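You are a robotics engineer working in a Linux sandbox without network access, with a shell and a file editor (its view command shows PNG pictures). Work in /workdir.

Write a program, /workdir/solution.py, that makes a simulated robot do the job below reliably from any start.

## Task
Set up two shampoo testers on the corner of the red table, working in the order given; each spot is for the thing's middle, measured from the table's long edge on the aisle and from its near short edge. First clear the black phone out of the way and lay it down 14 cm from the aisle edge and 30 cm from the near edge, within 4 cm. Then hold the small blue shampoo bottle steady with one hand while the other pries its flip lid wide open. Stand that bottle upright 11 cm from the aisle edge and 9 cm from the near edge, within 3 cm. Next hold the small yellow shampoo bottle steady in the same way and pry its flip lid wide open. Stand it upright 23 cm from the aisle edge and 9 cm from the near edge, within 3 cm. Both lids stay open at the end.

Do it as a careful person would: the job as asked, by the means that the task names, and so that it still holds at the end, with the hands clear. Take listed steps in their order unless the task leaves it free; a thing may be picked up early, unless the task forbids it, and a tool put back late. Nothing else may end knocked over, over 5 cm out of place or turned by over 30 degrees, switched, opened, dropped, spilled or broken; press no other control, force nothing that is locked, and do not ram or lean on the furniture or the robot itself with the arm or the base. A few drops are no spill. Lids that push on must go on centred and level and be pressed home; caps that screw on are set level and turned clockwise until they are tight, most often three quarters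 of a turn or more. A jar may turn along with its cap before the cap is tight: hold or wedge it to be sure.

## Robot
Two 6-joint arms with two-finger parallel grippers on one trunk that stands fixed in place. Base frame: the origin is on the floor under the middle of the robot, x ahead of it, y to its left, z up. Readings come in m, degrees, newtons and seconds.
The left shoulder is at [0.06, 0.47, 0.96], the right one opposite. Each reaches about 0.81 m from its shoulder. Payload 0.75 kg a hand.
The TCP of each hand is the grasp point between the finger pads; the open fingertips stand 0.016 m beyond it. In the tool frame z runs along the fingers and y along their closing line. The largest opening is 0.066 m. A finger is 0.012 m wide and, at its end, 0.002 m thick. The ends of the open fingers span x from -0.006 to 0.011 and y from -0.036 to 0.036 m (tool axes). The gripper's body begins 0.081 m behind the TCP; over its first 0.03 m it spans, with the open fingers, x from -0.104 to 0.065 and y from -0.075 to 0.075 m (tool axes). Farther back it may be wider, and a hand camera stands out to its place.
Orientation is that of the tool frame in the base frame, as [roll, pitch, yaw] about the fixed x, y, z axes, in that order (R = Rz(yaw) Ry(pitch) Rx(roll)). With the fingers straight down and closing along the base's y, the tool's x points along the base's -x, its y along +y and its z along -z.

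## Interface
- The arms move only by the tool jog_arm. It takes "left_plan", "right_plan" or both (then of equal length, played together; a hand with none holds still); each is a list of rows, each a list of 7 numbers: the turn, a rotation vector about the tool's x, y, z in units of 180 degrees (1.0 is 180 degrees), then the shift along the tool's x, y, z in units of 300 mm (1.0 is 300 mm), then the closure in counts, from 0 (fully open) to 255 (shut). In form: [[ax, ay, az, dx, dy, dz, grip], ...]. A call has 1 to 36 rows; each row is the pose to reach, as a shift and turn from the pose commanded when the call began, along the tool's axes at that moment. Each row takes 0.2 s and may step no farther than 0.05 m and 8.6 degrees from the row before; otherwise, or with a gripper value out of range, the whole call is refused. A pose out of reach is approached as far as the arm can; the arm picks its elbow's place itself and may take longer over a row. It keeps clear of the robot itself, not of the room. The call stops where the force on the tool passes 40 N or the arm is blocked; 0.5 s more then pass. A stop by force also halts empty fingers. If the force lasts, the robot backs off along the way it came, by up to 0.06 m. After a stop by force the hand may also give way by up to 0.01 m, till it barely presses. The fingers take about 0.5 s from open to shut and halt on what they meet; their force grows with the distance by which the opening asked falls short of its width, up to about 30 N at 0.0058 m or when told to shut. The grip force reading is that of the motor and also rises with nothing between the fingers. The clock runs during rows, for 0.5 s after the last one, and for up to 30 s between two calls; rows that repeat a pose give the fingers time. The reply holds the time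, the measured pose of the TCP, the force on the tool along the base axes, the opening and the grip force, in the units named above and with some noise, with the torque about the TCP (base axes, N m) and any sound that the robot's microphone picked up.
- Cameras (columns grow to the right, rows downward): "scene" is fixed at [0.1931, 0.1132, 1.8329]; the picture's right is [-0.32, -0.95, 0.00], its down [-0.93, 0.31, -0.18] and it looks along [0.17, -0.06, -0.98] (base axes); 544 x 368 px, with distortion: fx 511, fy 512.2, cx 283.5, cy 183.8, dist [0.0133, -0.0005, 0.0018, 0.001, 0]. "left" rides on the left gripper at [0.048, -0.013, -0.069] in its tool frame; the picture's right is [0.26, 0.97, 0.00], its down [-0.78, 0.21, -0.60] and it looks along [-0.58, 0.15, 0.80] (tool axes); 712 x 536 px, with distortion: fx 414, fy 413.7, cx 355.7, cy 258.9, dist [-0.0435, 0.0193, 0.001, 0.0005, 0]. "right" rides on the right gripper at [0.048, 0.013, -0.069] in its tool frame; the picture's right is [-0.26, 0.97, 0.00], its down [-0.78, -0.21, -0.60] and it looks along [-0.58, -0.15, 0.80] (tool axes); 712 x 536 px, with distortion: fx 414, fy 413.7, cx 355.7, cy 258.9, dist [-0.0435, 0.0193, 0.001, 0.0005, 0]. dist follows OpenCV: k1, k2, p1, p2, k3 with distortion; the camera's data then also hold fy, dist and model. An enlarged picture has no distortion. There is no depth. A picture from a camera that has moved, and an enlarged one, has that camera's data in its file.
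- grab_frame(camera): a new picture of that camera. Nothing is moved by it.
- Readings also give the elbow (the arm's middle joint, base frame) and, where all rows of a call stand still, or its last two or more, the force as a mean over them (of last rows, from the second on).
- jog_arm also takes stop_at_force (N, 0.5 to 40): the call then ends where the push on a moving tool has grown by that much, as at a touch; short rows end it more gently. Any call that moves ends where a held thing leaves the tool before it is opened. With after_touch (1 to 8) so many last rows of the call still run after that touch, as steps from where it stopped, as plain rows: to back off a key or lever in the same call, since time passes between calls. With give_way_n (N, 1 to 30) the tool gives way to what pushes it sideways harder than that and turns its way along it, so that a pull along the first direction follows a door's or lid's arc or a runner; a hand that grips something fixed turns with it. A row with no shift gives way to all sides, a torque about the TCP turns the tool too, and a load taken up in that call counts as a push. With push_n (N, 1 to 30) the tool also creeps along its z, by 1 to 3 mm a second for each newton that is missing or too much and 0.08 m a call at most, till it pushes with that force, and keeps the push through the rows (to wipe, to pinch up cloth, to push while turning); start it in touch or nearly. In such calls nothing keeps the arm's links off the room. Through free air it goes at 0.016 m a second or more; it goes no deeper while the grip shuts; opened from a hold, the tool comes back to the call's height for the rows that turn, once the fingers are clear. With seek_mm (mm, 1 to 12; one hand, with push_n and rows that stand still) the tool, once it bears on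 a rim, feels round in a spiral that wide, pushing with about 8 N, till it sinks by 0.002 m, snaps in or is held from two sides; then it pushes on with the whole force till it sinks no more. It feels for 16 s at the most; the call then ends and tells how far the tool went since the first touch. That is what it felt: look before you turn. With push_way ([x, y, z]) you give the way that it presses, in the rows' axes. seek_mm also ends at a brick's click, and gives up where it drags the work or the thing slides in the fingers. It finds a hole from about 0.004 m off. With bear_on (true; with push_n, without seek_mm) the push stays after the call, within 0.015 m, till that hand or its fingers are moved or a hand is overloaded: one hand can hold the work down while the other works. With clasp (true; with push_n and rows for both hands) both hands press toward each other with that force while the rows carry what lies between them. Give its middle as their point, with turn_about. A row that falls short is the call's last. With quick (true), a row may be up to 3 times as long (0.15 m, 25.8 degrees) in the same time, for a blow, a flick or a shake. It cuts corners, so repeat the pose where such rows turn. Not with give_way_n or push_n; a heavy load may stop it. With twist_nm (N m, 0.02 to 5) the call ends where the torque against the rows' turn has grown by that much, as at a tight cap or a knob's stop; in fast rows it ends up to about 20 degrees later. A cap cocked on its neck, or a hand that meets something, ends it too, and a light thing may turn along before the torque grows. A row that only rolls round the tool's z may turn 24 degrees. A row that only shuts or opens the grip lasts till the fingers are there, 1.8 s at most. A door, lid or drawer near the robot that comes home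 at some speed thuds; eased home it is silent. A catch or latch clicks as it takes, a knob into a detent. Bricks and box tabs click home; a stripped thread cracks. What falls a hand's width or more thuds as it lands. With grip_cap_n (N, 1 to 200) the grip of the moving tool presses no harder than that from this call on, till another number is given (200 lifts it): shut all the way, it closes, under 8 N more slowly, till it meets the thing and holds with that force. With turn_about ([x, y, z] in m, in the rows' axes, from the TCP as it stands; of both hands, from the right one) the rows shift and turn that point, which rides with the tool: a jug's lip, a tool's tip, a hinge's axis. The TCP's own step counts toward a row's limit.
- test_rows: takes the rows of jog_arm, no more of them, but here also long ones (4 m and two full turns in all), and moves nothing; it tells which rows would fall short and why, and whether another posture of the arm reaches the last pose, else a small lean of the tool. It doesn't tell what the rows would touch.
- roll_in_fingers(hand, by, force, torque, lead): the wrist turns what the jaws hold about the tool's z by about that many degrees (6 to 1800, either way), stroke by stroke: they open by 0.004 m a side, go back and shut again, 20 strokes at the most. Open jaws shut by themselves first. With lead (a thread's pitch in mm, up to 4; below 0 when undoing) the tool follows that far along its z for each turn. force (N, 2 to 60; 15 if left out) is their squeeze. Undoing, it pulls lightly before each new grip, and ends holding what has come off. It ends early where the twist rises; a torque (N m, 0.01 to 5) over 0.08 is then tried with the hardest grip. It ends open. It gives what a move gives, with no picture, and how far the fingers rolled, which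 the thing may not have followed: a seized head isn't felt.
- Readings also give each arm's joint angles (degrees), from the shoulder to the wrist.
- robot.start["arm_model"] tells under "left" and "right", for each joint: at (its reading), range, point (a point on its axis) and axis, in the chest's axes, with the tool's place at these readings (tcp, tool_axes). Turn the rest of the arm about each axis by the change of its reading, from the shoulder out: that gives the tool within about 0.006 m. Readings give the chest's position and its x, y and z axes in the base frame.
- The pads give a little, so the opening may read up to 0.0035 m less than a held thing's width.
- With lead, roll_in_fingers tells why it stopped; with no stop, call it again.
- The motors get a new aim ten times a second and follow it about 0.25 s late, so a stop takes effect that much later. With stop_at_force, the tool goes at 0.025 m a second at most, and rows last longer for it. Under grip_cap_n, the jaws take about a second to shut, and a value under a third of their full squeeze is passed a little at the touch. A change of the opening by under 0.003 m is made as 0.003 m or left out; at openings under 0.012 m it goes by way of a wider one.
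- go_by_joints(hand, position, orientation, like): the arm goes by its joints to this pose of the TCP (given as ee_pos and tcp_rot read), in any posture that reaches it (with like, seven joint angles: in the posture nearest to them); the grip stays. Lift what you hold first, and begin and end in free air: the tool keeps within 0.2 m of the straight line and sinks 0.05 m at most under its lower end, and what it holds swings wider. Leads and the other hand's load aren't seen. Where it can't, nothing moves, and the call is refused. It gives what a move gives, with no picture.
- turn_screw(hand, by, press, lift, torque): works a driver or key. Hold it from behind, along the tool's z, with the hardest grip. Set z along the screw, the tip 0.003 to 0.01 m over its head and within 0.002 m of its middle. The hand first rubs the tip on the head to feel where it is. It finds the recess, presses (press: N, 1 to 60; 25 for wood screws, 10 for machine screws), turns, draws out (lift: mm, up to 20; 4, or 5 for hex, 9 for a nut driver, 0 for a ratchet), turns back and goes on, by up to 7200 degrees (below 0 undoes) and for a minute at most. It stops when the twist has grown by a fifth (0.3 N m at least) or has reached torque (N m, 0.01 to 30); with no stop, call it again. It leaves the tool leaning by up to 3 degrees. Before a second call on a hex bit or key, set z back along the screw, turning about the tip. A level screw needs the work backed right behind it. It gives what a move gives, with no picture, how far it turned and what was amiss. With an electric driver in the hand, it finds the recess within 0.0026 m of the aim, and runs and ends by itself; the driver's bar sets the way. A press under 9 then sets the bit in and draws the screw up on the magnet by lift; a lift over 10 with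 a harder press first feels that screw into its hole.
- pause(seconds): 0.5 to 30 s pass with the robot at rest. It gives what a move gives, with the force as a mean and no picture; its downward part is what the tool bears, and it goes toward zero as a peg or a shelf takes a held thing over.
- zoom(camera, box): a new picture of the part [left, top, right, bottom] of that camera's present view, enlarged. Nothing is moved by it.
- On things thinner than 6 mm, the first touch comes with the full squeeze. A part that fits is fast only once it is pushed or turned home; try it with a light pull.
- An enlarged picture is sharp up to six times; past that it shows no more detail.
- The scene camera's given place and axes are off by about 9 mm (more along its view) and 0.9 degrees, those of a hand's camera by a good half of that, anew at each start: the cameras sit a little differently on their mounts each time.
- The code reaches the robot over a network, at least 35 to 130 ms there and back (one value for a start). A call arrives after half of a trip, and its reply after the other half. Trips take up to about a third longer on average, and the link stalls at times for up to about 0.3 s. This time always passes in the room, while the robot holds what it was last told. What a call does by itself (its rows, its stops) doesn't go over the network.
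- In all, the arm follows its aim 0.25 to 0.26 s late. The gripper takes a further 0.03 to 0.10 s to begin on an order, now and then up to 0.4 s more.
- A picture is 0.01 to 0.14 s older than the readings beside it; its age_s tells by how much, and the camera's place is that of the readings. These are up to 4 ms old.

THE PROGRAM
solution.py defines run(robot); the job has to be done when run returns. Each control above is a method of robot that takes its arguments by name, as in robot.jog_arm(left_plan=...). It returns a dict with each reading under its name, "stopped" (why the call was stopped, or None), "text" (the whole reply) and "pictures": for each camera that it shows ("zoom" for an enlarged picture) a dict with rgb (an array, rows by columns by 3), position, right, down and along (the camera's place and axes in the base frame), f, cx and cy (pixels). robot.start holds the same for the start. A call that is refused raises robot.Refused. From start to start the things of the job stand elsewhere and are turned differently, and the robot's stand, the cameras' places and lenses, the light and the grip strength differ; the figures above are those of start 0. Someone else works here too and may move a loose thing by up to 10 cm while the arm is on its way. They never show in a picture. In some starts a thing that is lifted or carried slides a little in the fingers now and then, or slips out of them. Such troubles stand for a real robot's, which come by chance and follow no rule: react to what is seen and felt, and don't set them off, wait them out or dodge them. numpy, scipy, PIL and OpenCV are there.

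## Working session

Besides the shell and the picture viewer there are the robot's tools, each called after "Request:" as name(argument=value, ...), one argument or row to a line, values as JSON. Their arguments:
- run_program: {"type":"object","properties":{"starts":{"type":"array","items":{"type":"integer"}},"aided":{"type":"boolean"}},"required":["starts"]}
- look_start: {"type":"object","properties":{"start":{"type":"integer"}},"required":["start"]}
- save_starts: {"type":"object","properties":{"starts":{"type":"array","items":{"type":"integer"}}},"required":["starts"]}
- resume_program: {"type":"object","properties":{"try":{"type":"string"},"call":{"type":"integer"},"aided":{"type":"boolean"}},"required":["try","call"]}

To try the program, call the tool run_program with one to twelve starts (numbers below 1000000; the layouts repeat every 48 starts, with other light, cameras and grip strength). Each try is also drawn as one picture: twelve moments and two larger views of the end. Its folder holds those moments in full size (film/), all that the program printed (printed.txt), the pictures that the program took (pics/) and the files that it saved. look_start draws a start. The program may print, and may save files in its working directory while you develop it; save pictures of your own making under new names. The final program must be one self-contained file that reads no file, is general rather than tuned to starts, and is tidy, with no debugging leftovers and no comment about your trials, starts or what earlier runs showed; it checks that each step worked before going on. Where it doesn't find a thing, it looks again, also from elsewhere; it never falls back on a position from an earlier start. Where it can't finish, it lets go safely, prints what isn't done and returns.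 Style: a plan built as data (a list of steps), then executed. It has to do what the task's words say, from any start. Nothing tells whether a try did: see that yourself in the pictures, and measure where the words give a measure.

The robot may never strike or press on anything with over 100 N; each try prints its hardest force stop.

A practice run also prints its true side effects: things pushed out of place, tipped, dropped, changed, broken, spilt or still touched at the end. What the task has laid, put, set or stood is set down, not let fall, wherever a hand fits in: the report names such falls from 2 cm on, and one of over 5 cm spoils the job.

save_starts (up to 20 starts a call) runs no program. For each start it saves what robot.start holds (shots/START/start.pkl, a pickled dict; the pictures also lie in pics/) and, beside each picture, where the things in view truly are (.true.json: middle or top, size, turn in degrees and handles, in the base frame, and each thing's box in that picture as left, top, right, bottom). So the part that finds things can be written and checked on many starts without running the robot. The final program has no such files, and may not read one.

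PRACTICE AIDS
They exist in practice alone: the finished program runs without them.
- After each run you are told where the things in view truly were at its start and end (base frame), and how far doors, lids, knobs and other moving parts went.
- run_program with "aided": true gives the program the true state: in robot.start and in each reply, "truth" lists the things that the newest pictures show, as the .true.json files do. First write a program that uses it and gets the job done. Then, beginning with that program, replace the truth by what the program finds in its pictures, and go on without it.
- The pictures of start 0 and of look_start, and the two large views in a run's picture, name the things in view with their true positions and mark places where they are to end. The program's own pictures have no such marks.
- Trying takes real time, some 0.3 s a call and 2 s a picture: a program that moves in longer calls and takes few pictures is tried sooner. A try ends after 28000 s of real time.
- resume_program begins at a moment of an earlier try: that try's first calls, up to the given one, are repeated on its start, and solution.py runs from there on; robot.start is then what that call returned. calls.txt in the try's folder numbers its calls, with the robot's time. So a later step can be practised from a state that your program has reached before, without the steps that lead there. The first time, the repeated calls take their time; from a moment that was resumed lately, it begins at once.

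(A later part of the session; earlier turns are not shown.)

View /workdir/dev/v.png

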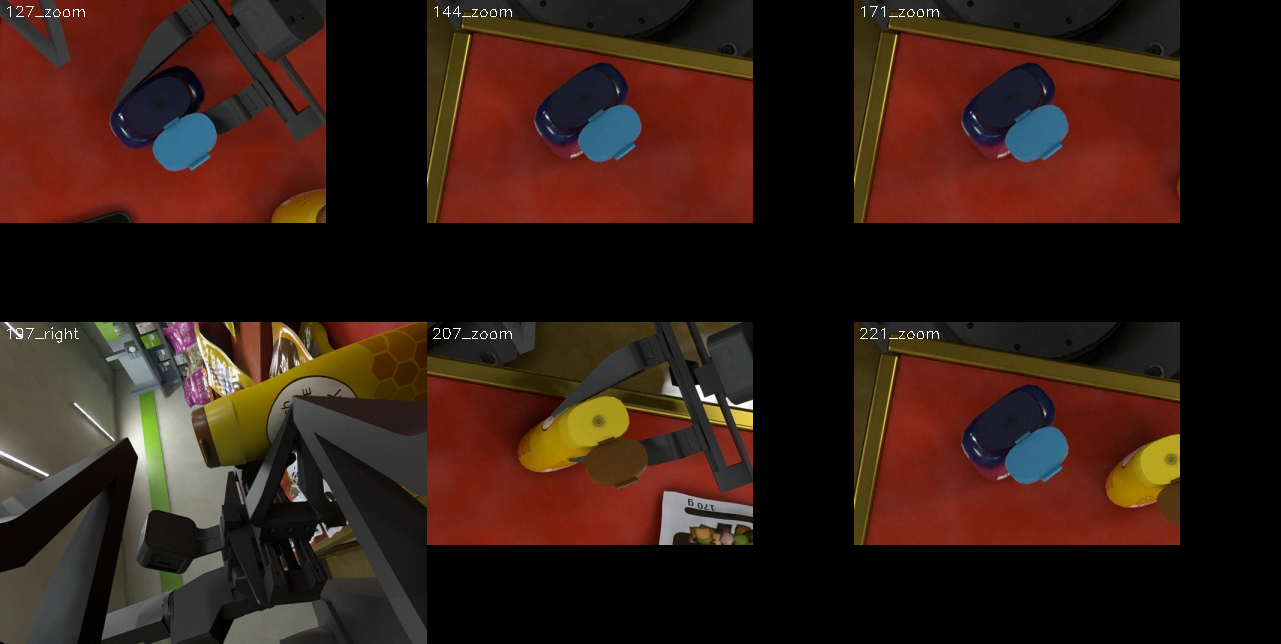

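Request:
run_program(
  starts=[136,137,138,139,140,141,142,143,144,145,146,147],
  aided=false,
)

```text
start 136: the program ran to its end; ended at 252 s after 159 calls; force stops 0; side effects: none; picture: runs/025_start136/film.png
truly, at the start (base frame, m): black phone middle [0.44, -0.011, 0.754], turned 75.0 degrees; red table front corner top [0.58, 0.01, 0.75], turned -90.0 degrees; shampoo bottle middle [0.338, 0.095, 0.84], turned -90.0 degrees; blue shampoo flip lid middle [0.338, 0.095, 0.935], turned to -0.0 degrees (shut 0.0, open 150.0); shampoo bottle middle [0.52, 0.13, 0.835], turned 114.0 degrees; yellow shampoo flip lid middle [0.52, 0.13, 0.925], turned to -0.0 degrees (shut 0.0, open 150.0); black phone volume key middle [0.399, -0.039, 0.754], slid to -0.0 (shut 0.0, open 0.001); snack pouch middle [0.47, 0.302, 0.783], turned -90.0 degrees; black phone side key middle [0.425, 0.033, 0.754], slid to -0.0 (shut 0.0, open 0.001); small snack pouch middle [0.521, 0.299, 0.76], turned -90.0 degrees
truly, at the end (base frame, m): black phone middle [0.586, -0.012, 0.754], turned 75.0 degrees; red table front corner top [0.58, 0.01, 0.75], turned -90.0 degrees; shampoo bottle middle [0.379, -0.051, 0.84], turned -79.0 degrees; blue shampoo flip lid middle [0.41, -0.045, 0.934], turned to 150.0 degrees (shut 0.0, open 150.0); shampoo bottle middle [0.38, 0.071, 0.835], turned -79.0 degrees; yellow shampoo flip lid middle [0.411, 0.077, 0.924], turned to 150.0 degrees (shut 0.0, open 150.0); snack pouch middle [0.436, 0.472, 0.786], turned -89.0 degrees; snack pouch middle [0.412, 0.65, 0.766], turned -88.0 degrees; snack pouch middle [0.555, 0.675, 0.827], turned -90.0 degrees; small snack pouch middle [0.521, 0.469, 0.765], turned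 -90.0 degrees; snack pouch middle [0.47, 0.302, 0.783], turned -90.0 degrees
truly, parts that move: blue shampoo flip lid turns from 0 (shut) to 150 (open) degrees: -0 at the start, -0 to 150 on the way, 150 at the end; yellow shampoo flip lid turns from 0 (shut) to 150 (open) degrees: -0 at the start, -0 to 150 on the way, 150 at the end; black phone volume key slides from 0 (shut) to 1 (open) mm: -0 at the start, -0 to -0 on the way, -0 at the end; black phone side key slides from 0 (shut) to 1 (open) mm: -0 at the start, -0 to -0 on the way, -0 at the end; controller small key slides from 0 (shut) to 2 (open) mm: -0 at the start, -0 to -0 on the way, -0 at the end; controller key slides from 0 (shut) to 2 (open) mm: -0 at the start, -0 to -0 on the way, -0 at the end; controller thumb stick turns from -20 (shut) to 20 (open) degrees: 0 at the start, 0 to 0 on the way, 0 at the end
All steps are done.

start 137: the program ran to its end; ended at 221 s after 135 calls; force stops 0; side effects: none; picture: runs/025_start137/film.png
truly, at the start (base frame, m): black phone middle [0.428, -0.062, 0.754], turned 131.0 degrees; red table front corner top [0.53, 0.01, 0.75], turned -90.0 degrees; shampoo bottle middle [0.407, 0.094, 0.84], turned -90.0 degrees; blue shampoo flip lid middle [0.407, 0.094, 0.935], turned to -0.0 degrees (shut 0.0, open 150.0); shampoo bottle middle [0.504, 0.12, 0.835], turned -21.0 degrees; yellow shampoo flip lid middle [0.504, 0.12, 0.925], turned to -0.0 degrees (shut 0.0, open 150.0); snack pouch middle [0.42, 0.302, 0.783], turned -90.0 degrees; small snack pouch middle [0.471, 0.299, 0.76], turned -90.0 degrees; black phone side key middle [0.383, -0.05, 0.754], slid to -0.0 (shut 0.0, open 0.001); snack pouch middle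 [0.386, 0.472, 0.786], turned -89.0 degrees; black phone volume key middle [0.429, -0.112, 0.754], slid to -0.0 (shut 0.0, open 0.001); small snack pouch middle [0.471, 0.469, 0.765], turned -90.0 degrees
truly, at the end (base frame, m): black phone middle [0.54, -0.014, 0.754], turned 131.0 degrees; red table front corner top [0.53, 0.01, 0.75], turned -90.0 degrees; shampoo bottle middle [0.329, -0.051, 0.84], turned -80.0 degrees; blue shampoo flip lid middle [0.36, -0.045, 0.934], turned to 150.0 degrees (shut 0.0, open 150.0); shampoo bottle middle [0.329, 0.07, 0.835], turned -80.0 degrees; yellow shampoo flip lid middle [0.36, 0.076, 0.924], turned to 150.0 degrees (shut 0.0, open 150.0); snack pouch middle [0.386, 0.472, 0.786], turned -89.0 degrees; snack pouch middle [0.362, 0.65, 0.766], turned -88.0 degrees; snack pouch middle [0.505, 0.675, 0.827], turned -90.0 degrees; small snack pouch middle [0.471, 0.469, 0.765], turned -90.0 degrees; snack pouch middle [0.42, 0.302, 0.783], turned -90.0 degrees; small snack pouch middle [0.471, 0.299, 0.76], turned -90.0 degrees
truly, parts that move: blue shampoo flip lid turns from 0 (shut) to 150 (open) degrees: -0 at the start, -0 to 150 on the way, 150 at the end; yellow shampoo flip lid turns from 0 (shut) to 150 (open) degrees: -0 at the start, -0 to 150 on the way, 150 at the end; black phone side key slides from 0 (shut) to 1 (open) mm: -0 at the start, -0 to -0 on the way, -0 at the end; black phone volume key slides from 0 (shut) to 1 (open) mm: -0 at the start, -0 to -0 on the way, -0 at the end; controller small key slides from 0 (shut) to 2 (open) mm: -0 at the start, -0 to -0 on the way, -0 at the end; controller key slides from 0 (shut) to 2 (open) mm: -0 at the start, -0 to -0 on the way, -0 at the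 end; controller thumb stick turns from -20 (shut) to 20 (open) degrees: 0 at the start, 0 to 0 on the way, 0 at the end
All steps are done.

start 138: the program ran to its end; ended at 305 s after 182 calls; force stops 0; side effects: none; picture: runs/025_start138/film.png
truly, at the start (base frame, m): black phone middle [0.346, 0.049, 0.754], turned 109.0 degrees; red table front corner top [0.53, 0.06, 0.75], turned -90.0 degrees; shampoo bottle middle [0.375, 0.162, 0.84], turned -90.0 degrees; blue shampoo flip lid middle [0.375, 0.162, 0.935], turned to -0.0 degrees (shut 0.0, open 150.0); shampoo bottle middle [0.462, 0.172, 0.835], turned 123.0 degrees; yellow shampoo flip lid middle [0.462, 0.172, 0.925], turned to -0.0 degrees (shut 0.0, open 150.0); snack pouch middle [0.42, 0.352, 0.783], turned -90.0 degrees; black phone volume key middle [0.328, 0.003, 0.754], slid to -0.0 (shut 0.0, open 0.001); black phone side key middle [0.309, 0.077, 0.754], slid to -0.0 (shut 0.0, open 0.001); small snack pouch middle [0.471, 0.349, 0.76], turned -90.0 degrees; snack pouch middle [0.386, 0.522, 0.786], turned -89.0 degrees; small snack pouch middle [0.471, 0.519, 0.765], turned -90.0 degrees
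truly, at the end (base frame, m): black phone middle [0.536, 0.036, 0.754], turned 109.0 degrees; red table front corner top [0.53, 0.06, 0.75], turned -90.0 degrees; shampoo bottle middle [0.33, -0.002, 0.84], turned -69.0 degrees; blue shampoo flip lid middle [0.359, 0.009, 0.934], turned to 150.0 degrees (shut 0.0, open 150.0); shampoo bottle middle [0.327, 0.117, 0.835], turned -61.0 degrees; yellow shampoo flip lid middle [0.354, 0.132, 0.924], turned to 150.0 degrees (shut 0.0, open 150.0); snack pouch middle [0.386, 0.522, 0.786], turned -89.0 degrees; snack pouch middle [0.42, 0.352, 0.783], turned -90.0 degrees; small snack pouch middle [0.471, 0.349, 0.76], turned -90.0 degrees
truly, parts that move: blue shampoo flip lid turns from 0 (shut) to 150 (open) degrees: -0 at the start, -0 to 150 on the way, 150 at the end; yellow shampoo flip lid turns from 0 (shut) to 150 (open) degrees: -0 at the start, -0 to 150 on the way, 150 at the end; black phone volume key slides from 0 (shut) to 1 (open) mm: -0 at the start, -0 to -0 on the way, -0 at the end; black phone side key slides from 0 (shut) to 1 (open) mm: -0 at the start, -0 to -0 on the way, -0 at the end; controller small key slides from 0 (shut) to 2 (open) mm: -0 at the start, -0 to -0 on the way, -0 at the end; controller key slides from 0 (shut) to 2 (open) mm: -0 at the start, -0 to -0 on the way, -0 at the end; controller thumb stick turns from -20 (shut) to 20 (open) degrees: 0 at the start, 0 to 0 on the way, 0 at the end
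All steps are done.

start 139: the program ran to its end; ended at 215 s after 135 calls; force stops 0; side effects: none; picture: runs/025_start139/film.png
truly, at the start (base frame, m): black phone middle [0.425, -0.002, 0.754], turned 75.0 degrees; red table front corner top [0.53, 0.01, 0.75], turned -90.0 degrees; shampoo bottle middle [0.303, 0.074, 0.84], turned -90.0 degrees; blue shampoo flip lid middle [0.303, 0.074, 0.935], turned to -0.0 degrees (shut 0.0, open 150.0); shampoo bottle middle [0.452, 0.117, 0.835], turned 16.0 degrees; yellow shampoo flip lid middle [0.452, 0.117, 0.925], turned to -0.0 degrees (shut 0.0, open 150.0); snack pouch middle [0.42, 0.302, 0.783], turned -90.0 degrees; black phone volume key middle [0.384, -0.031, 0.754], slid to -0.0 (shut 0.0, open 0.001); black phone side key middle [0.41, 0.041, 0.754], slid to -0.0 (shut 0.0, open 0.001); small snack pouch middle [0.471, 0.299, 0.76], turned -90.0 degrees; snack pouch middle [0.386, 0.472, 0.786], turned -89.0 degrees; small snack pouch middle [0.471, 0.469, 0.765], turned -90.0 degrees
truly, at the end (base frame, m): black phone middle [0.54, -0.012, 0.754], turned 75.0 degrees; red table front corner top [0.53, 0.01, 0.75], turned -90.0 degrees; shampoo bottle middle [0.33, -0.049, 0.84], turned -71.0 degrees; blue shampoo flip lid middle [0.36, -0.039, 0.934], turned to 150.0 degrees (shut 0.0, open 150.0); shampoo bottle middle [0.331, 0.069, 0.835], turned -80.0 degrees; yellow shampoo flip lid middle [0.362, 0.075, 0.924], turned to 150.0 degrees (shut 0.0, open 150.0); snack pouch middle [0.386, 0.472, 0.786], turned -89.0 degrees; snack pouch middle [0.505, 0.675, 0.827], turned -90.0 degrees; small snack pouch middle [0.471, 0.469, 0.765], turned -90.0 degrees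; snack pouch middle [0.42, 0.302, 0.783], turned -90.0 degrees; small snack pouch middle [0.471, 0.299, 0.76], turned -90.0 degrees
truly, parts that move: blue shampoo flip lid turns from 0 (shut) to 150 (open) degrees: -0 at the start, -0 to 150 on the way, 150 at the end; yellow shampoo flip lid turns from 0 (shut) to 150 (open) degrees: -0 at the start, -0 to 150 on the way, 150 at the end; black phone volume key slides from 0 (shut) to 1 (open) mm: -0 at the start, -0 to -0 on the way, -0 at the end; black phone side key slides from 0 (shut) to 1 (open) mm: -0 at the start, -0 to -0 on the way, -0 at the end; controller small key slides from 0 (shut) to 2 (open) mm: -0 at the start, -0 to -0 on the way, -0 at the end; controller key slides from 0 (shut) to 2 (open) mm: -0 at the start, -0 to -0 on the way, -0 at the end; controller thumb stick turns from -20 (shut) to 20 (open) degrees: 0 at the start, 0 to 0 on the way, 0 at the end
All steps are done.

start 140: the program ran to its end; ended at 250 s after 157 calls; force stops 0; side effects: none; picture: runs/025_start140/film.png
truly, at the start (base frame, m): black phone middle [0.401, -0.017, 0.754], turned -2.0 degrees; red table front corner top [0.53, -0.04, 0.75], turned -90.0 degrees; shampoo bottle middle [0.281, 0.015, 0.84], turned -90.0 degrees; blue shampoo flip lid middle [0.281, 0.015, 0.935], turned to -0.0 degrees (shut 0.0, open 150.0); shampoo bottle middle [0.47, 0.111, 0.835], turned -90.0 degrees; yellow shampoo flip lid middle [0.47, 0.111, 0.925], turned to -0.0 degrees (shut 0.0, open 150.0); black phone volume key middle [0.364, 0.017, 0.754], slid to -0.0 (shut 0.0, open 0.001); snack pouch middle [0.42, 0.252, 0.783], turned -90.0 degrees; small snack pouch middle [0.471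, 0.249, 0.76], turned -90.0 degrees; snack pouch middle [0.386, 0.422, 0.786], turned -89.0 degrees
truly, at the end (base frame, m): black phone middle [0.539, -0.06, 0.754], turned -2.0 degrees; red table front corner top [0.53, -0.04, 0.75], turned -90.0 degrees; shampoo bottle middle [0.332, -0.102, 0.84], turned -80.0 degrees; blue shampoo flip lid middle [0.362, -0.096, 0.934], turned to 150.0 degrees (shut 0.0, open 150.0); shampoo bottle middle [0.331, 0.018, 0.835], turned -81.0 degrees; yellow shampoo flip lid middle [0.361, 0.023, 0.924], turned to 150.0 degrees (shut 0.0, open 150.0); snack pouch middle [0.362, 0.6, 0.766], turned -88.0 degrees; snack pouch middle [0.386, 0.422, 0.786], turned -89.0 degrees; snack pouch middle [0.505, 0.625, 0.827], turned -90.0 degrees; small snack pouch middle [0.471, 0.419, 0.765], turned -90.0 degrees; snack pouch middle [0.42, 0.252, 0.783], turned -90.0 degrees
truly, parts that move: blue shampoo flip lid turns from 0 (shut) to 150 (open) degrees: -0 at the start, -0 to 150 on the way, 150 at the end; yellow shampoo flip lid turns from 0 (shut) to 150 (open) degrees: -0 at the start, -0 to 150 on the way, 150 at the end; black phone volume key slides from 0 (shut) to 1 (open) mm: -0 at the start, -0 to -0 on the way, -0 at the end; black phone side key slides from 0 (shut) to 1 (open) mm: -0 at the start, -0 to -0 on the way, -0 at the end; controller small key slides from 0 (shut) to 2 (open) mm: -0 at the start, -0 to -0 on the way, -0 at the end; controller key slides from 0 (shut) to 2 (open) mm: -0 at the start, -0 to -0 on the way, -0 at the end; controller thumb stick turns from -20 (shut) to 20 (open) degrees: 0 at the start, 0 to 0 on the way, 0 at the end
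All steps are done.

start 141: the program ran to its end; ended at 281 s after 177 calls; force stops 0; side effects: none; picture: runs/025_start141/film.png
truly, at the start (base frame, m): black phone middle [0.371, -0.029, 0.754], turned 110.0 degrees; red table front corner top [0.53, 0.01, 0.75], turned -90.0 degrees; shampoo bottle middle [0.407, 0.123, 0.84], turned -90.0 degrees; blue shampoo flip lid middle [0.407, 0.123, 0.935], turned to -0.0 degrees (shut 0.0, open 150.0); shampoo bottle middle [0.47, 0.158, 0.835], turned -90.0 degrees; yellow shampoo flip lid middle [0.47, 0.158, 0.925], turned to -0.0 degrees (shut 0.0, open 150.0); black phone volume key middle [0.354, -0.076, 0.754], slid to -0.0 (shut 0.0, open 0.001); black phone side key middle [0.334, -0.002, 0.754], slid to -0.0 (shut 0.0, open 0.001); snack pouch middle [0.42, 0.302, 0.783], turned -90.0 degrees; small snack pouch middle [0.471, 0.299, 0.76], turned -90.0 degrees
truly, at the end (base frame, m): black phone middle [0.539, -0.009, 0.754], turned 111.0 degrees; red table front corner top [0.53, 0.01, 0.75], turned -90.0 degrees; shampoo bottle middle [0.33, -0.048, 0.84], turned -60.0 degrees; blue shampoo flip lid middle [0.357, -0.032, 0.934], turned to 150.0 degrees (shut 0.0, open 150.0); shampoo bottle middle [0.331, 0.073, 0.835], turned -82.0 degrees; yellow shampoo flip lid middle [0.362, 0.077, 0.924], turned to 150.0 degrees (shut 0.0, open 150.0); snack pouch middle [0.386, 0.472, 0.786], turned -89.0 degrees; snack pouch middle [0.362, 0.65, 0.766], turned -88.0 degrees; snack pouch middle [0.505, 0.675, 0.827], turned -90.0 degrees; small snack pouch middle [0.471, 0.469, 0.765], turned -90.0 degrees; snack pouch middle [0.42, 0.302, 0.783], turned -90.0 degrees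; small snack pouch middle [0.471, 0.299, 0.76], turned -90.0 degrees
truly, parts that move: blue shampoo flip lid turns from 0 (shut) to 150 (open) degrees: -0 at the start, -0 to 150 on the way, 150 at the end; yellow shampoo flip lid turns from 0 (shut) to 150 (open) degrees: -0 at the start, -0 to 150 on the way, 150 at the end; black phone volume key slides from 0 (shut) to 1 (open) mm: -0 at the start, -0 to -0 on the way, -0 at the end; black phone side key slides from 0 (shut) to 1 (open) mm: -0 at the start, -0 to -0 on the way, -0 at the end; controller small key slides from 0 (shut) to 2 (open) mm: -0 at the start, -0 to -0 on the way, -0 at the end; controller key slides from 0 (shut) to 2 (open) mm: -0 at the start, -0 to -0 on the way, -0 at the end; controller thumb stick turns from -20 (shut) to 20 (open) degrees: 0 at the start, 0 to 0 on the way, 0 at the end
All steps are done.

start 142: the program ran to its end; ended at 259 s after 153 calls; force stops 0; side effects: none; picture: runs/025_start142/film.png
truly, at the start (base frame, m): black phone middle [0.417, -0.018, 0.754], turned 60.0 degrees; red table front corner top [0.58, 0.01, 0.75], turned -90.0 degrees; shampoo bottle middle [0.403, 0.114, 0.84], turned -90.0 degrees; blue shampoo flip lid middle [0.403, 0.114, 0.935], turned to -0.0 degrees (shut 0.0, open 150.0); shampoo bottle middle [0.533, 0.128, 0.835], turned 53.0 degrees; yellow shampoo flip lid middle [0.533, 0.128, 0.925], turned to -0.0 degrees (shut 0.0, open 150.0); snack pouch middle [0.47, 0.302, 0.783], turned -90.0 degrees; black phone volume key middle [0.37, -0.035, 0.754], slid to -0.0 (shut 0.0, open 0.001); small snack pouch middle [0.521, 0.299, 0.76], turned -90.0 degrees; snack pouch middle [0.436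, 0.472, 0.786], turned -89.0 degrees; black phone side key middle [0.413, 0.028, 0.754], slid to -0.0 (shut 0.0, open 0.001); small snack pouch middle [0.521, 0.469, 0.765], turned -90.0 degrees
truly, at the end (base frame, m): black phone middle [0.59, -0.015, 0.754], turned 61.0 degrees; red table front corner top [0.58, 0.01, 0.75], turned -90.0 degrees; shampoo bottle middle [0.381, -0.05, 0.84], turned -79.0 degrees; blue shampoo flip lid middle [0.411, -0.044, 0.934], turned to 150.0 degrees (shut 0.0, open 150.0); shampoo bottle middle [0.382, 0.069, 0.835], turned -79.0 degrees; yellow shampoo flip lid middle [0.412, 0.074, 0.924], turned to 150.0 degrees (shut 0.0, open 150.0); snack pouch middle [0.436, 0.472, 0.786], turned -89.0 degrees; small snack pouch middle [0.521, 0.469, 0.765], turned -90.0 degrees; snack pouch middle [0.47, 0.302, 0.783], turned -90.0 degrees
truly, parts that move: blue shampoo flip lid turns from 0 (shut) to 150 (open) degrees: -0 at the start, -0 to 150 on the way, 150 at the end; yellow shampoo flip lid turns from 0 (shut) to 150 (open) degrees: -0 at the start, -0 to 150 on the way, 150 at the end; black phone volume key slides from 0 (shut) to 1 (open) mm: -0 at the start, -0 to -0 on the way, -0 at the end; black phone side key slides from 0 (shut) to 1 (open) mm: -0 at the start, -0 to -0 on the way, -0 at the end; controller small key slides from 0 (shut) to 2 (open) mm: -0 at the start, -0 to -0 on the way, -0 at the end; controller key slides from 0 (shut) to 2 (open) mm: -0 at the start, -0 to -0 on the way, -0 at the end; controller thumb stick turns from -20 (shut) to 20 (open) degrees: 0 at the start, 0 to 0 on the way, 0 at the end
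All steps are done.

start 143: the program ran to its end; ended at 257 s after 154 calls; force stops 0; side effects: none; picture: runs/025_start143/film.png
truly, at the start (base frame, m): black phone middle [0.369, -0.014, 0.754], turned 87.0 degrees; red table front corner top [0.53, 0.01, 0.75], turned -90.0 degrees; shampoo bottle middle [0.326, 0.098, 0.84], turned -90.0 degrees; blue shampoo flip lid middle [0.326, 0.098, 0.935], turned to -0.0 degrees (shut 0.0, open 150.0); shampoo bottle middle [0.442, 0.114, 0.835], turned 147.0 degrees; yellow shampoo flip lid middle [0.442, 0.114, 0.925], turned to -0.0 degrees (shut 0.0, open 150.0); black phone volume key middle [0.335, -0.05, 0.754], slid to -0.0 (shut 0.0, open 0.001); black phone side key middle [0.345, 0.026, 0.754], slid to -0.0 (shut 0.0, open 0.001); snack pouch middle [0.42, 0.302, 0.783], turned -90.0 degrees; small snack pouch middle [0.471, 0.299, 0.76], turned -90.0 degrees; snack pouch middle [0.386, 0.472, 0.786], turned -89.0 degrees
truly, at the end (base frame, m): black phone middle [0.534, -0.012, 0.754], turned 87.0 degrees; red table front corner top [0.53, 0.01, 0.75], turned -90.0 degrees; shampoo bottle middle [0.328, -0.051, 0.84], turned -78.0 degrees; blue shampoo flip lid middle [0.359, -0.045, 0.934], turned to 150.0 degrees (shut 0.0, open 150.0); shampoo bottle middle [0.33, 0.07, 0.835], turned -80.0 degrees; yellow shampoo flip lid middle [0.36, 0.076, 0.924], turned to 150.0 degrees (shut 0.0, open 150.0); snack pouch middle [0.386, 0.472, 0.786], turned -89.0 degrees; snack pouch middle [0.362, 0.65, 0.766], turned -88.0 degrees; snack pouch middle [0.505, 0.675, 0.827], turned -90.0 degrees; small snack pouch middle [0.471, 0.469, 0.765], turned -90.0 degrees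; snack pouch middle [0.42, 0.302, 0.783], turned -90.0 degrees; small snack pouch middle [0.471, 0.299, 0.76], turned -90.0 degrees
truly, parts that move: blue shampoo flip lid turns from 0 (shut) to 150 (open) degrees: -0 at the start, -0 to 150 on the way, 150 at the end; yellow shampoo flip lid turns from 0 (shut) to 150 (open) degrees: -0 at the start, -0 to 150 on the way, 150 at the end; black phone volume key slides from 0 (shut) to 1 (open) mm: -0 at the start, -0 to -0 on the way, -0 at the end; black phone side key slides from 0 (shut) to 1 (open) mm: -0 at the start, -0 to -0 on the way, -0 at the end; controller small key slides from 0 (shut) to 2 (open) mm: -0 at the start, -0 to -0 on the way, -0 at the end; controller key slides from 0 (shut) to 2 (open) mm: -0 at the start, -0 to -0 on the way, -0 at the end; controller thumb stick turns from -20 (shut) to 20 (open) degrees: 0 at the start, 0 to 0 on the way, 0 at the end
All steps are done.

start 144: the program ran to its end; ended at 258 s after 160 calls; force stops 0; side effects: none; picture: runs/025_start144/film.png
truly, at the start (base frame, m): black phone middle [0.429, -0.018, 0.754], turned -129.0 degrees; red table front corner top [0.58, 0.01, 0.75], turned -90.0 degrees; shampoo bottle middle [0.38, 0.165, 0.84], turned -90.0 degrees; blue shampoo flip lid middle [0.38, 0.165, 0.935], turned to -0.0 degrees (shut 0.0, open 150.0); shampoo bottle middle [0.52, 0.165, 0.835], turned -90.0 degrees; yellow shampoo flip lid middle [0.52, 0.165, 0.925], turned to -0.0 degrees (shut 0.0, open 150.0); black phone side key middle [0.425, -0.064, 0.754], slid to -0.0 (shut 0.0, open 0.001); black phone volume key middle [0.478, -0.009, 0.754], slid to -0.0 (shut 0.0, open 0.001); snack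 pouch middle [0.47, 0.302, 0.783], turned -90.0 degrees; small snack pouch middle [0.521, 0.299, 0.76], turned -90.0 degrees
truly, at the end (base frame, m): black phone middle [0.586, -0.012, 0.754], turned -127.0 degrees; red table front corner top [0.58, 0.01, 0.75], turned -90.0 degrees; shampoo bottle middle [0.381, -0.054, 0.84], turned -80.0 degrees; blue shampoo flip lid middle [0.412, -0.049, 0.934], turned to 150.0 degrees (shut 0.0, open 150.0); shampoo bottle middle [0.38, 0.066, 0.835], turned -83.0 degrees; yellow shampoo flip lid middle [0.41, 0.07, 0.924], turned to 150.0 degrees (shut 0.0, open 150.0); snack pouch middle [0.436, 0.472, 0.786], turned -89.0 degrees; snack pouch middle [0.412, 0.65, 0.766], turned -88.0 degrees; snack pouch middle [0.555, 0.675, 0.827], turned -90.0 degrees; small snack pouch middle [0.521, 0.469, 0.765], turned -90.0 degrees; snack pouch middle [0.47, 0.302, 0.783], turned -90.0 degrees
truly, parts that move: blue shampoo flip lid turns from 0 (shut) to 150 (open) degrees: -0 at the start, -0 to 150 on the way, 150 at the end; yellow shampoo flip lid turns from 0 (shut) to 150 (open) degrees: -0 at the start, -0 to 150 on the way, 150 at the end; black phone side key slides from 0 (shut) to 1 (open) mm: -0 at the start, -0 to -0 on the way, -0 at the end; black phone volume key slides from 0 (shut) to 1 (open) mm: -0 at the start, -0 to -0 on the way, -0 at the end; controller small key slides from 0 (shut) to 2 (open) mm: -0 at the start, -0 to -0 on the way, -0 at the end; controller key slides from 0 (shut) to 2 (open) mm: -0 at the start, -0 to -0 on the way, -0 at the end; controller thumb stick turns from -20 (shut) to 20 (open) degrees: 0 at the start, 0 to 0 on the way, 0 at the end
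All steps are done.

start 145: the program ran to its end; ended at 262 s after 160 calls; force stops 0; side effects: none; picture: runs/025_start145/film.png
truly, at the start (base frame, m): black phone middle [0.366, 0.017, 0.754], turned -29.0 degrees; red table front corner top [0.53, 0.06, 0.75], turned -90.0 degrees; shampoo bottle middle [0.35, 0.179, 0.84], turned -90.0 degrees; blue shampoo flip lid middle [0.35, 0.179, 0.935], turned to -0.0 degrees (shut 0.0, open 150.0); shampoo bottle middle [0.501, 0.174, 0.835], turned 31.0 degrees; yellow shampoo flip lid middle [0.501, 0.174, 0.925], turned to -0.0 degrees (shut 0.0, open 150.0); snack pouch middle [0.42, 0.352, 0.783], turned -90.0 degrees; black phone volume key middle [0.349, 0.064, 0.754], slid to -0.0 (shut 0.0, open 0.001); black phone side key middle [0.412, 0.021, 0.754], slid to -0.0 (shut 0.0, open 0.001); small snack pouch middle [0.471, 0.349, 0.76], turned -90.0 degrees; snack pouch middle [0.386, 0.522, 0.786], turned -89.0 degrees; small snack pouch middle [0.471, 0.519, 0.765], turned -90.0 degrees
truly, at the end (base frame, m): black phone middle [0.539, 0.036, 0.754], turned -29.0 degrees; red table front corner top [0.53, 0.06, 0.75], turned -90.0 degrees; shampoo bottle middle [0.336, -0.001, 0.84], turned -77.0 degrees; blue shampoo flip lid middle [0.366, 0.006, 0.934], turned to 150.0 degrees (shut 0.0, open 150.0); shampoo bottle middle [0.329, 0.12, 0.835], turned -61.0 degrees; yellow shampoo flip lid middle [0.356, 0.135, 0.924], turned to 150.0 degrees (shut 0.0, open 150.0); snack pouch middle [0.386, 0.522, 0.786], turned -89.0 degrees; snack pouch middle [0.362, 0.7, 0.766], turned -88.0 degrees; small snack pouch middle [0.471, 0.519, 0.765], turned -90.0 degrees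; snack pouch middle [0.505, 0.725, 0.827], turned -90.0 degrees; snack pouch middle [0.42, 0.352, 0.783], turned -90.0 degrees; small snack pouch middle [0.471, 0.349, 0.76], turned -90.0 degrees
truly, parts that move: blue shampoo flip lid turns from 0 (shut) to 150 (open) degrees: -0 at the start, -0 to 150 on the way, 150 at the end; yellow shampoo flip lid turns from 0 (shut) to 150 (open) degrees: -0 at the start, -0 to 150 on the way, 150 at the end; black phone volume key slides from 0 (shut) to 1 (open) mm: -0 at the start, -0 to -0 on the way, -0 at the end; black phone side key slides from 0 (shut) to 1 (open) mm: -0 at the start, -0 to -0 on the way, -0 at the end; controller small key slides from 0 (shut) to 2 (open) mm: -0 at the start, -0 to -0 on the way, -0 at the end; controller key slides from 0 (shut) to 2 (open) mm: -0 at the start, -0 to -0 on the way, -0 at the end; controller thumb stick turns from -20 (shut) to 20 (open) degrees: 0 at the start, 0 to 0 on the way, 0 at the end
All steps are done.

start 146: the program ran to its end; ended at 283 s after 177 calls; force stops 0; side effects: none; picture: runs/025_start146/film.png
truly, at the start (base frame, m): black phone middle [0.491, -0.146, 0.754], turned -86.0 degrees; red table front corner top [0.58, -0.04, 0.75], turned -90.0 degrees; shampoo bottle middle [0.466, 0.044, 0.84], turned -90.0 degrees; blue shampoo flip lid middle [0.466, 0.044, 0.935], turned to -0.0 degrees (shut 0.0, open 150.0); shampoo bottle middle [0.547, 0.062, 0.835], turned 44.0 degrees; yellow shampoo flip lid middle [0.547, 0.062, 0.925], turned to -0.0 degrees (shut 0.0, open 150.0); snack pouch middle [0.47, 0.252, 0.783], turned -90.0 degrees; small snack pouch middle [0.521, 0.249, 0.76], turned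 -90.0 degrees; black phone volume key middle [0.52, -0.106, 0.754], slid to -0.0 (shut 0.0, open 0.001); snack pouch middle [0.436, 0.422, 0.786], turned -89.0 degrees
truly, at the end (base frame, m): black phone middle [0.593, -0.07, 0.754], turned -85.0 degrees; red table front corner top [0.58, -0.04, 0.75], turned -90.0 degrees; shampoo bottle middle [0.379, -0.101, 0.84], turned -80.0 degrees; blue shampoo flip lid middle [0.41, -0.095, 0.934], turned to 150.0 degrees (shut 0.0, open 150.0); shampoo bottle middle [0.377, 0.019, 0.835], turned -60.0 degrees; yellow shampoo flip lid middle [0.404, 0.034, 0.924], turned to 150.0 degrees (shut 0.0, open 150.0); snack pouch middle [0.412, 0.6, 0.766], turned -88.0 degrees; snack pouch middle [0.436, 0.422, 0.786], turned -89.0 degrees; snack pouch middle [0.555, 0.625, 0.827], turned -90.0 degrees; small snack pouch middle [0.521, 0.419, 0.765], turned -90.0 degrees
truly, parts that move: blue shampoo flip lid turns from 0 (shut) to 150 (open) degrees: -0 at the start, -0 to 150 on the way, 150 at the end; yellow shampoo flip lid turns from 0 (shut) to 150 (open) degrees: -0 at the start, -0 to 150 on the way, 150 at the end; black phone volume key slides from 0 (shut) to 1 (open) mm: -0 at the start, -0 to -0 on the way, -0 at the end; black phone side key slides from 0 (shut) to 1 (open) mm: -0 at the start, -0 to -0 on the way, -0 at the end; controller small key slides from 0 (shut) to 2 (open) mm: -0 at the start, -0 to -0 on the way, -0 at the end; controller key slides from 0 (shut) to 2 (open) mm: -0 at the start, -0 to -0 on the way, -0 at the end; controller thumb stick turns from -20 (shut) to 20 (open) degrees: 0 at the start, 0 to 0 on the way, 0 at the end
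All steps are done.

start 147: the program ran to its end; ended at 259 s after 161 calls; force stops 0; side effects: none; picture: runs/025_start147/film.png
truly, at the start (base frame, m): black phone middle [0.452, -0.013, 0.754], turned -104.0 degrees; red table front corner top [0.53, 0.06, 0.75], turned -90.0 degrees; shampoo bottle middle [0.291, 0.075, 0.84], turned -90.0 degrees; blue shampoo flip lid middle [0.291, 0.075, 0.935], turned to -0.0 degrees (shut 0.0, open 150.0); shampoo bottle middle [0.406, 0.171, 0.835], turned 17.0 degrees; yellow shampoo flip lid middle [0.406, 0.171, 0.925], turned to -0.0 degrees (shut 0.0, open 150.0); black phone side key middle [0.468, -0.056, 0.754], slid to -0.0 (shut 0.0, open 0.001); snack pouch middle [0.42, 0.352, 0.783], turned -90.0 degrees; small snack pouch middle [0.471, 0.349, 0.76], turned -90.0 degrees
truly, at the end (base frame, m): black phone middle [0.538, 0.037, 0.754], turned -103.0 degrees; red table front corner top [0.53, 0.06, 0.75], turned -90.0 degrees; shampoo bottle middle [0.328, 0.002, 0.84], turned -39.0 degrees; blue shampoo flip lid middle [0.348, 0.026, 0.934], turned to 150.0 degrees (shut 0.0, open 150.0); shampoo bottle middle [0.325, 0.124, 0.835], turned -61.0 degrees; yellow shampoo flip lid middle [0.352, 0.14, 0.924], turned to 150.0 degrees (shut 0.0, open 150.0); snack pouch middle [0.386, 0.522, 0.786], turned -89.0 degrees; snack pouch middle [0.362, 0.7, 0.766], turned -88.0 degrees; small snack pouch middle [0.471, 0.519, 0.765], turned -90.0 degrees; snack pouch middle [0.505, 0.725, 0.827], turned -90.0 degrees; snack pouch middle [0.42, 0.352, 0.783], turned -90.0 degrees; small snack pouch middle [0.471, 0.349, 0.76], turned -90.0 degrees
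truly, parts that move: blue shampoo flip lid turns from 0 (shut) to 150 (open) degrees: -0 at the start, -0 to 150 on the way, 150 at the end; yellow shampoo flip lid turns from 0 (shut) to 150 (open) degrees: -0 at the start, -0 to 150 on the way, 150 at the end; black phone side key slides from 0 (shut) to 1 (open) mm: -0 at the start, -0 to -0 on the way, -0 at the end; black phone volume key slides from 0 (shut) to 1 (open) mm: -0 at the start, -0 to -0 on the way, -0 at the end; controller small key slides from 0 (shut) to 2 (open) mm: -0 at the start, -0 to -0 on the way, -0 at the end; controller key slides from 0 (shut) to 2 (open) mm: -0 at the start, -0 to -0 on the way, -0 at the end; controller thumb stick turns from -20 (shut) to 20 (open) degrees: 0 at the start, 0 to 0 on the way, 0 at the end
All steps are done.
```

```bash
cd /workdir; cmp solution.py runs/025_start147/solution.py && cmp solution.py runs/023_start112/solution.py && echo "solution.py is the file that was tried"; cat runs/02[345]_start*/printed.txt | sort | uniq -c; python3 - <<'EOF'
import numpy as np
rows=[(124,(.53,.06),(.535,.038),(.332,-.003),(.329,.116)),(125,(.53,-.04),(.539,-.061),(.331,-.1),(.331,.021)),(126,(.53,.01),(.536,-.013),(.317,-.051),(.331,.069)),
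(127,(.53,.01),(.539,-.015),(.329,-.052),(.331,.07)),(128,(.53,.01),(.538,-.014),(.33,-.049),(.328,.072)),(129,(.53,.01),(.537,-.01),(.331,-.049),(.331,.072)),
(130,(.53,.01),(.539,-.015),(.333,-.05),(.331,.07)),(131,(.53,.06),(.537,.035),(.331,-.002),(.329,.123)),(132,(.53,.06),(.54,.034),(.332,-.001),(.332,.119)),
(133,(.53,.06),(.538,.039),(.324,.009),(.33,.121)),(134,(.58,.06),(.583,.042),(.383,-.001),(.382,.12)),(135,(.53,.01),(.537,-.014),(.335,-.051),(.334,.066)),
(136,(.58,.01),(.586,-.012),(.379,-.051),(.38,.071)),(137,(.53,.01),(.54,-.014),(.329,-.051),(.329,.07)),(138,(.53,.06),(.536,.036),(.33,-.002),(.327,.117)),
(139,(.53,.01),(.54,-.012),(.33,-.049),(.331,.069)),(140,(.53,-.04),(.539,-.06),(.332,-.102),(.331,.018)),(141,(.53,.01),(.539,-.009),(.33,-.048),(.331,.073)),
(142,(.58,.01),(.59,-.015),(.381,-.05),(.382,.069)),(143,(.53,.01),(.534,-.012),(.328,-.051),(.33,.07)),(144,(.58,.01),(.586,-.012),(.381,-.054),(.38,.066)),
(145,(.53,.06),(.539,.036),(.336,-.001),(.329,.12)),(146,(.58,-.04),(.593,-.07),(.379,-.101),(.377,.019)),(147,(.53,.06),(.538,.037),(.328,.002),(.325,.124))]
E=np.array([[np.linalg.norm(np.array(v)-(np.array(r[1])-[.29,.17])-g)*1000 for v,g in zip(r[2:],((.30,.14),(.09,.11),(.09,.23)))] for r in rows])
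print('worst mm (phone, blue, yellow), starts 124-147:',E.max(0).round())
EOF
```

```text
solution.py is the file that was tried
     36 All steps are done.
      2 While trying to lay the phone at its spot: the phone has been moved.
worst mm (phone, blue, yellow), starts 124-147: [14. 13.  6.]
```

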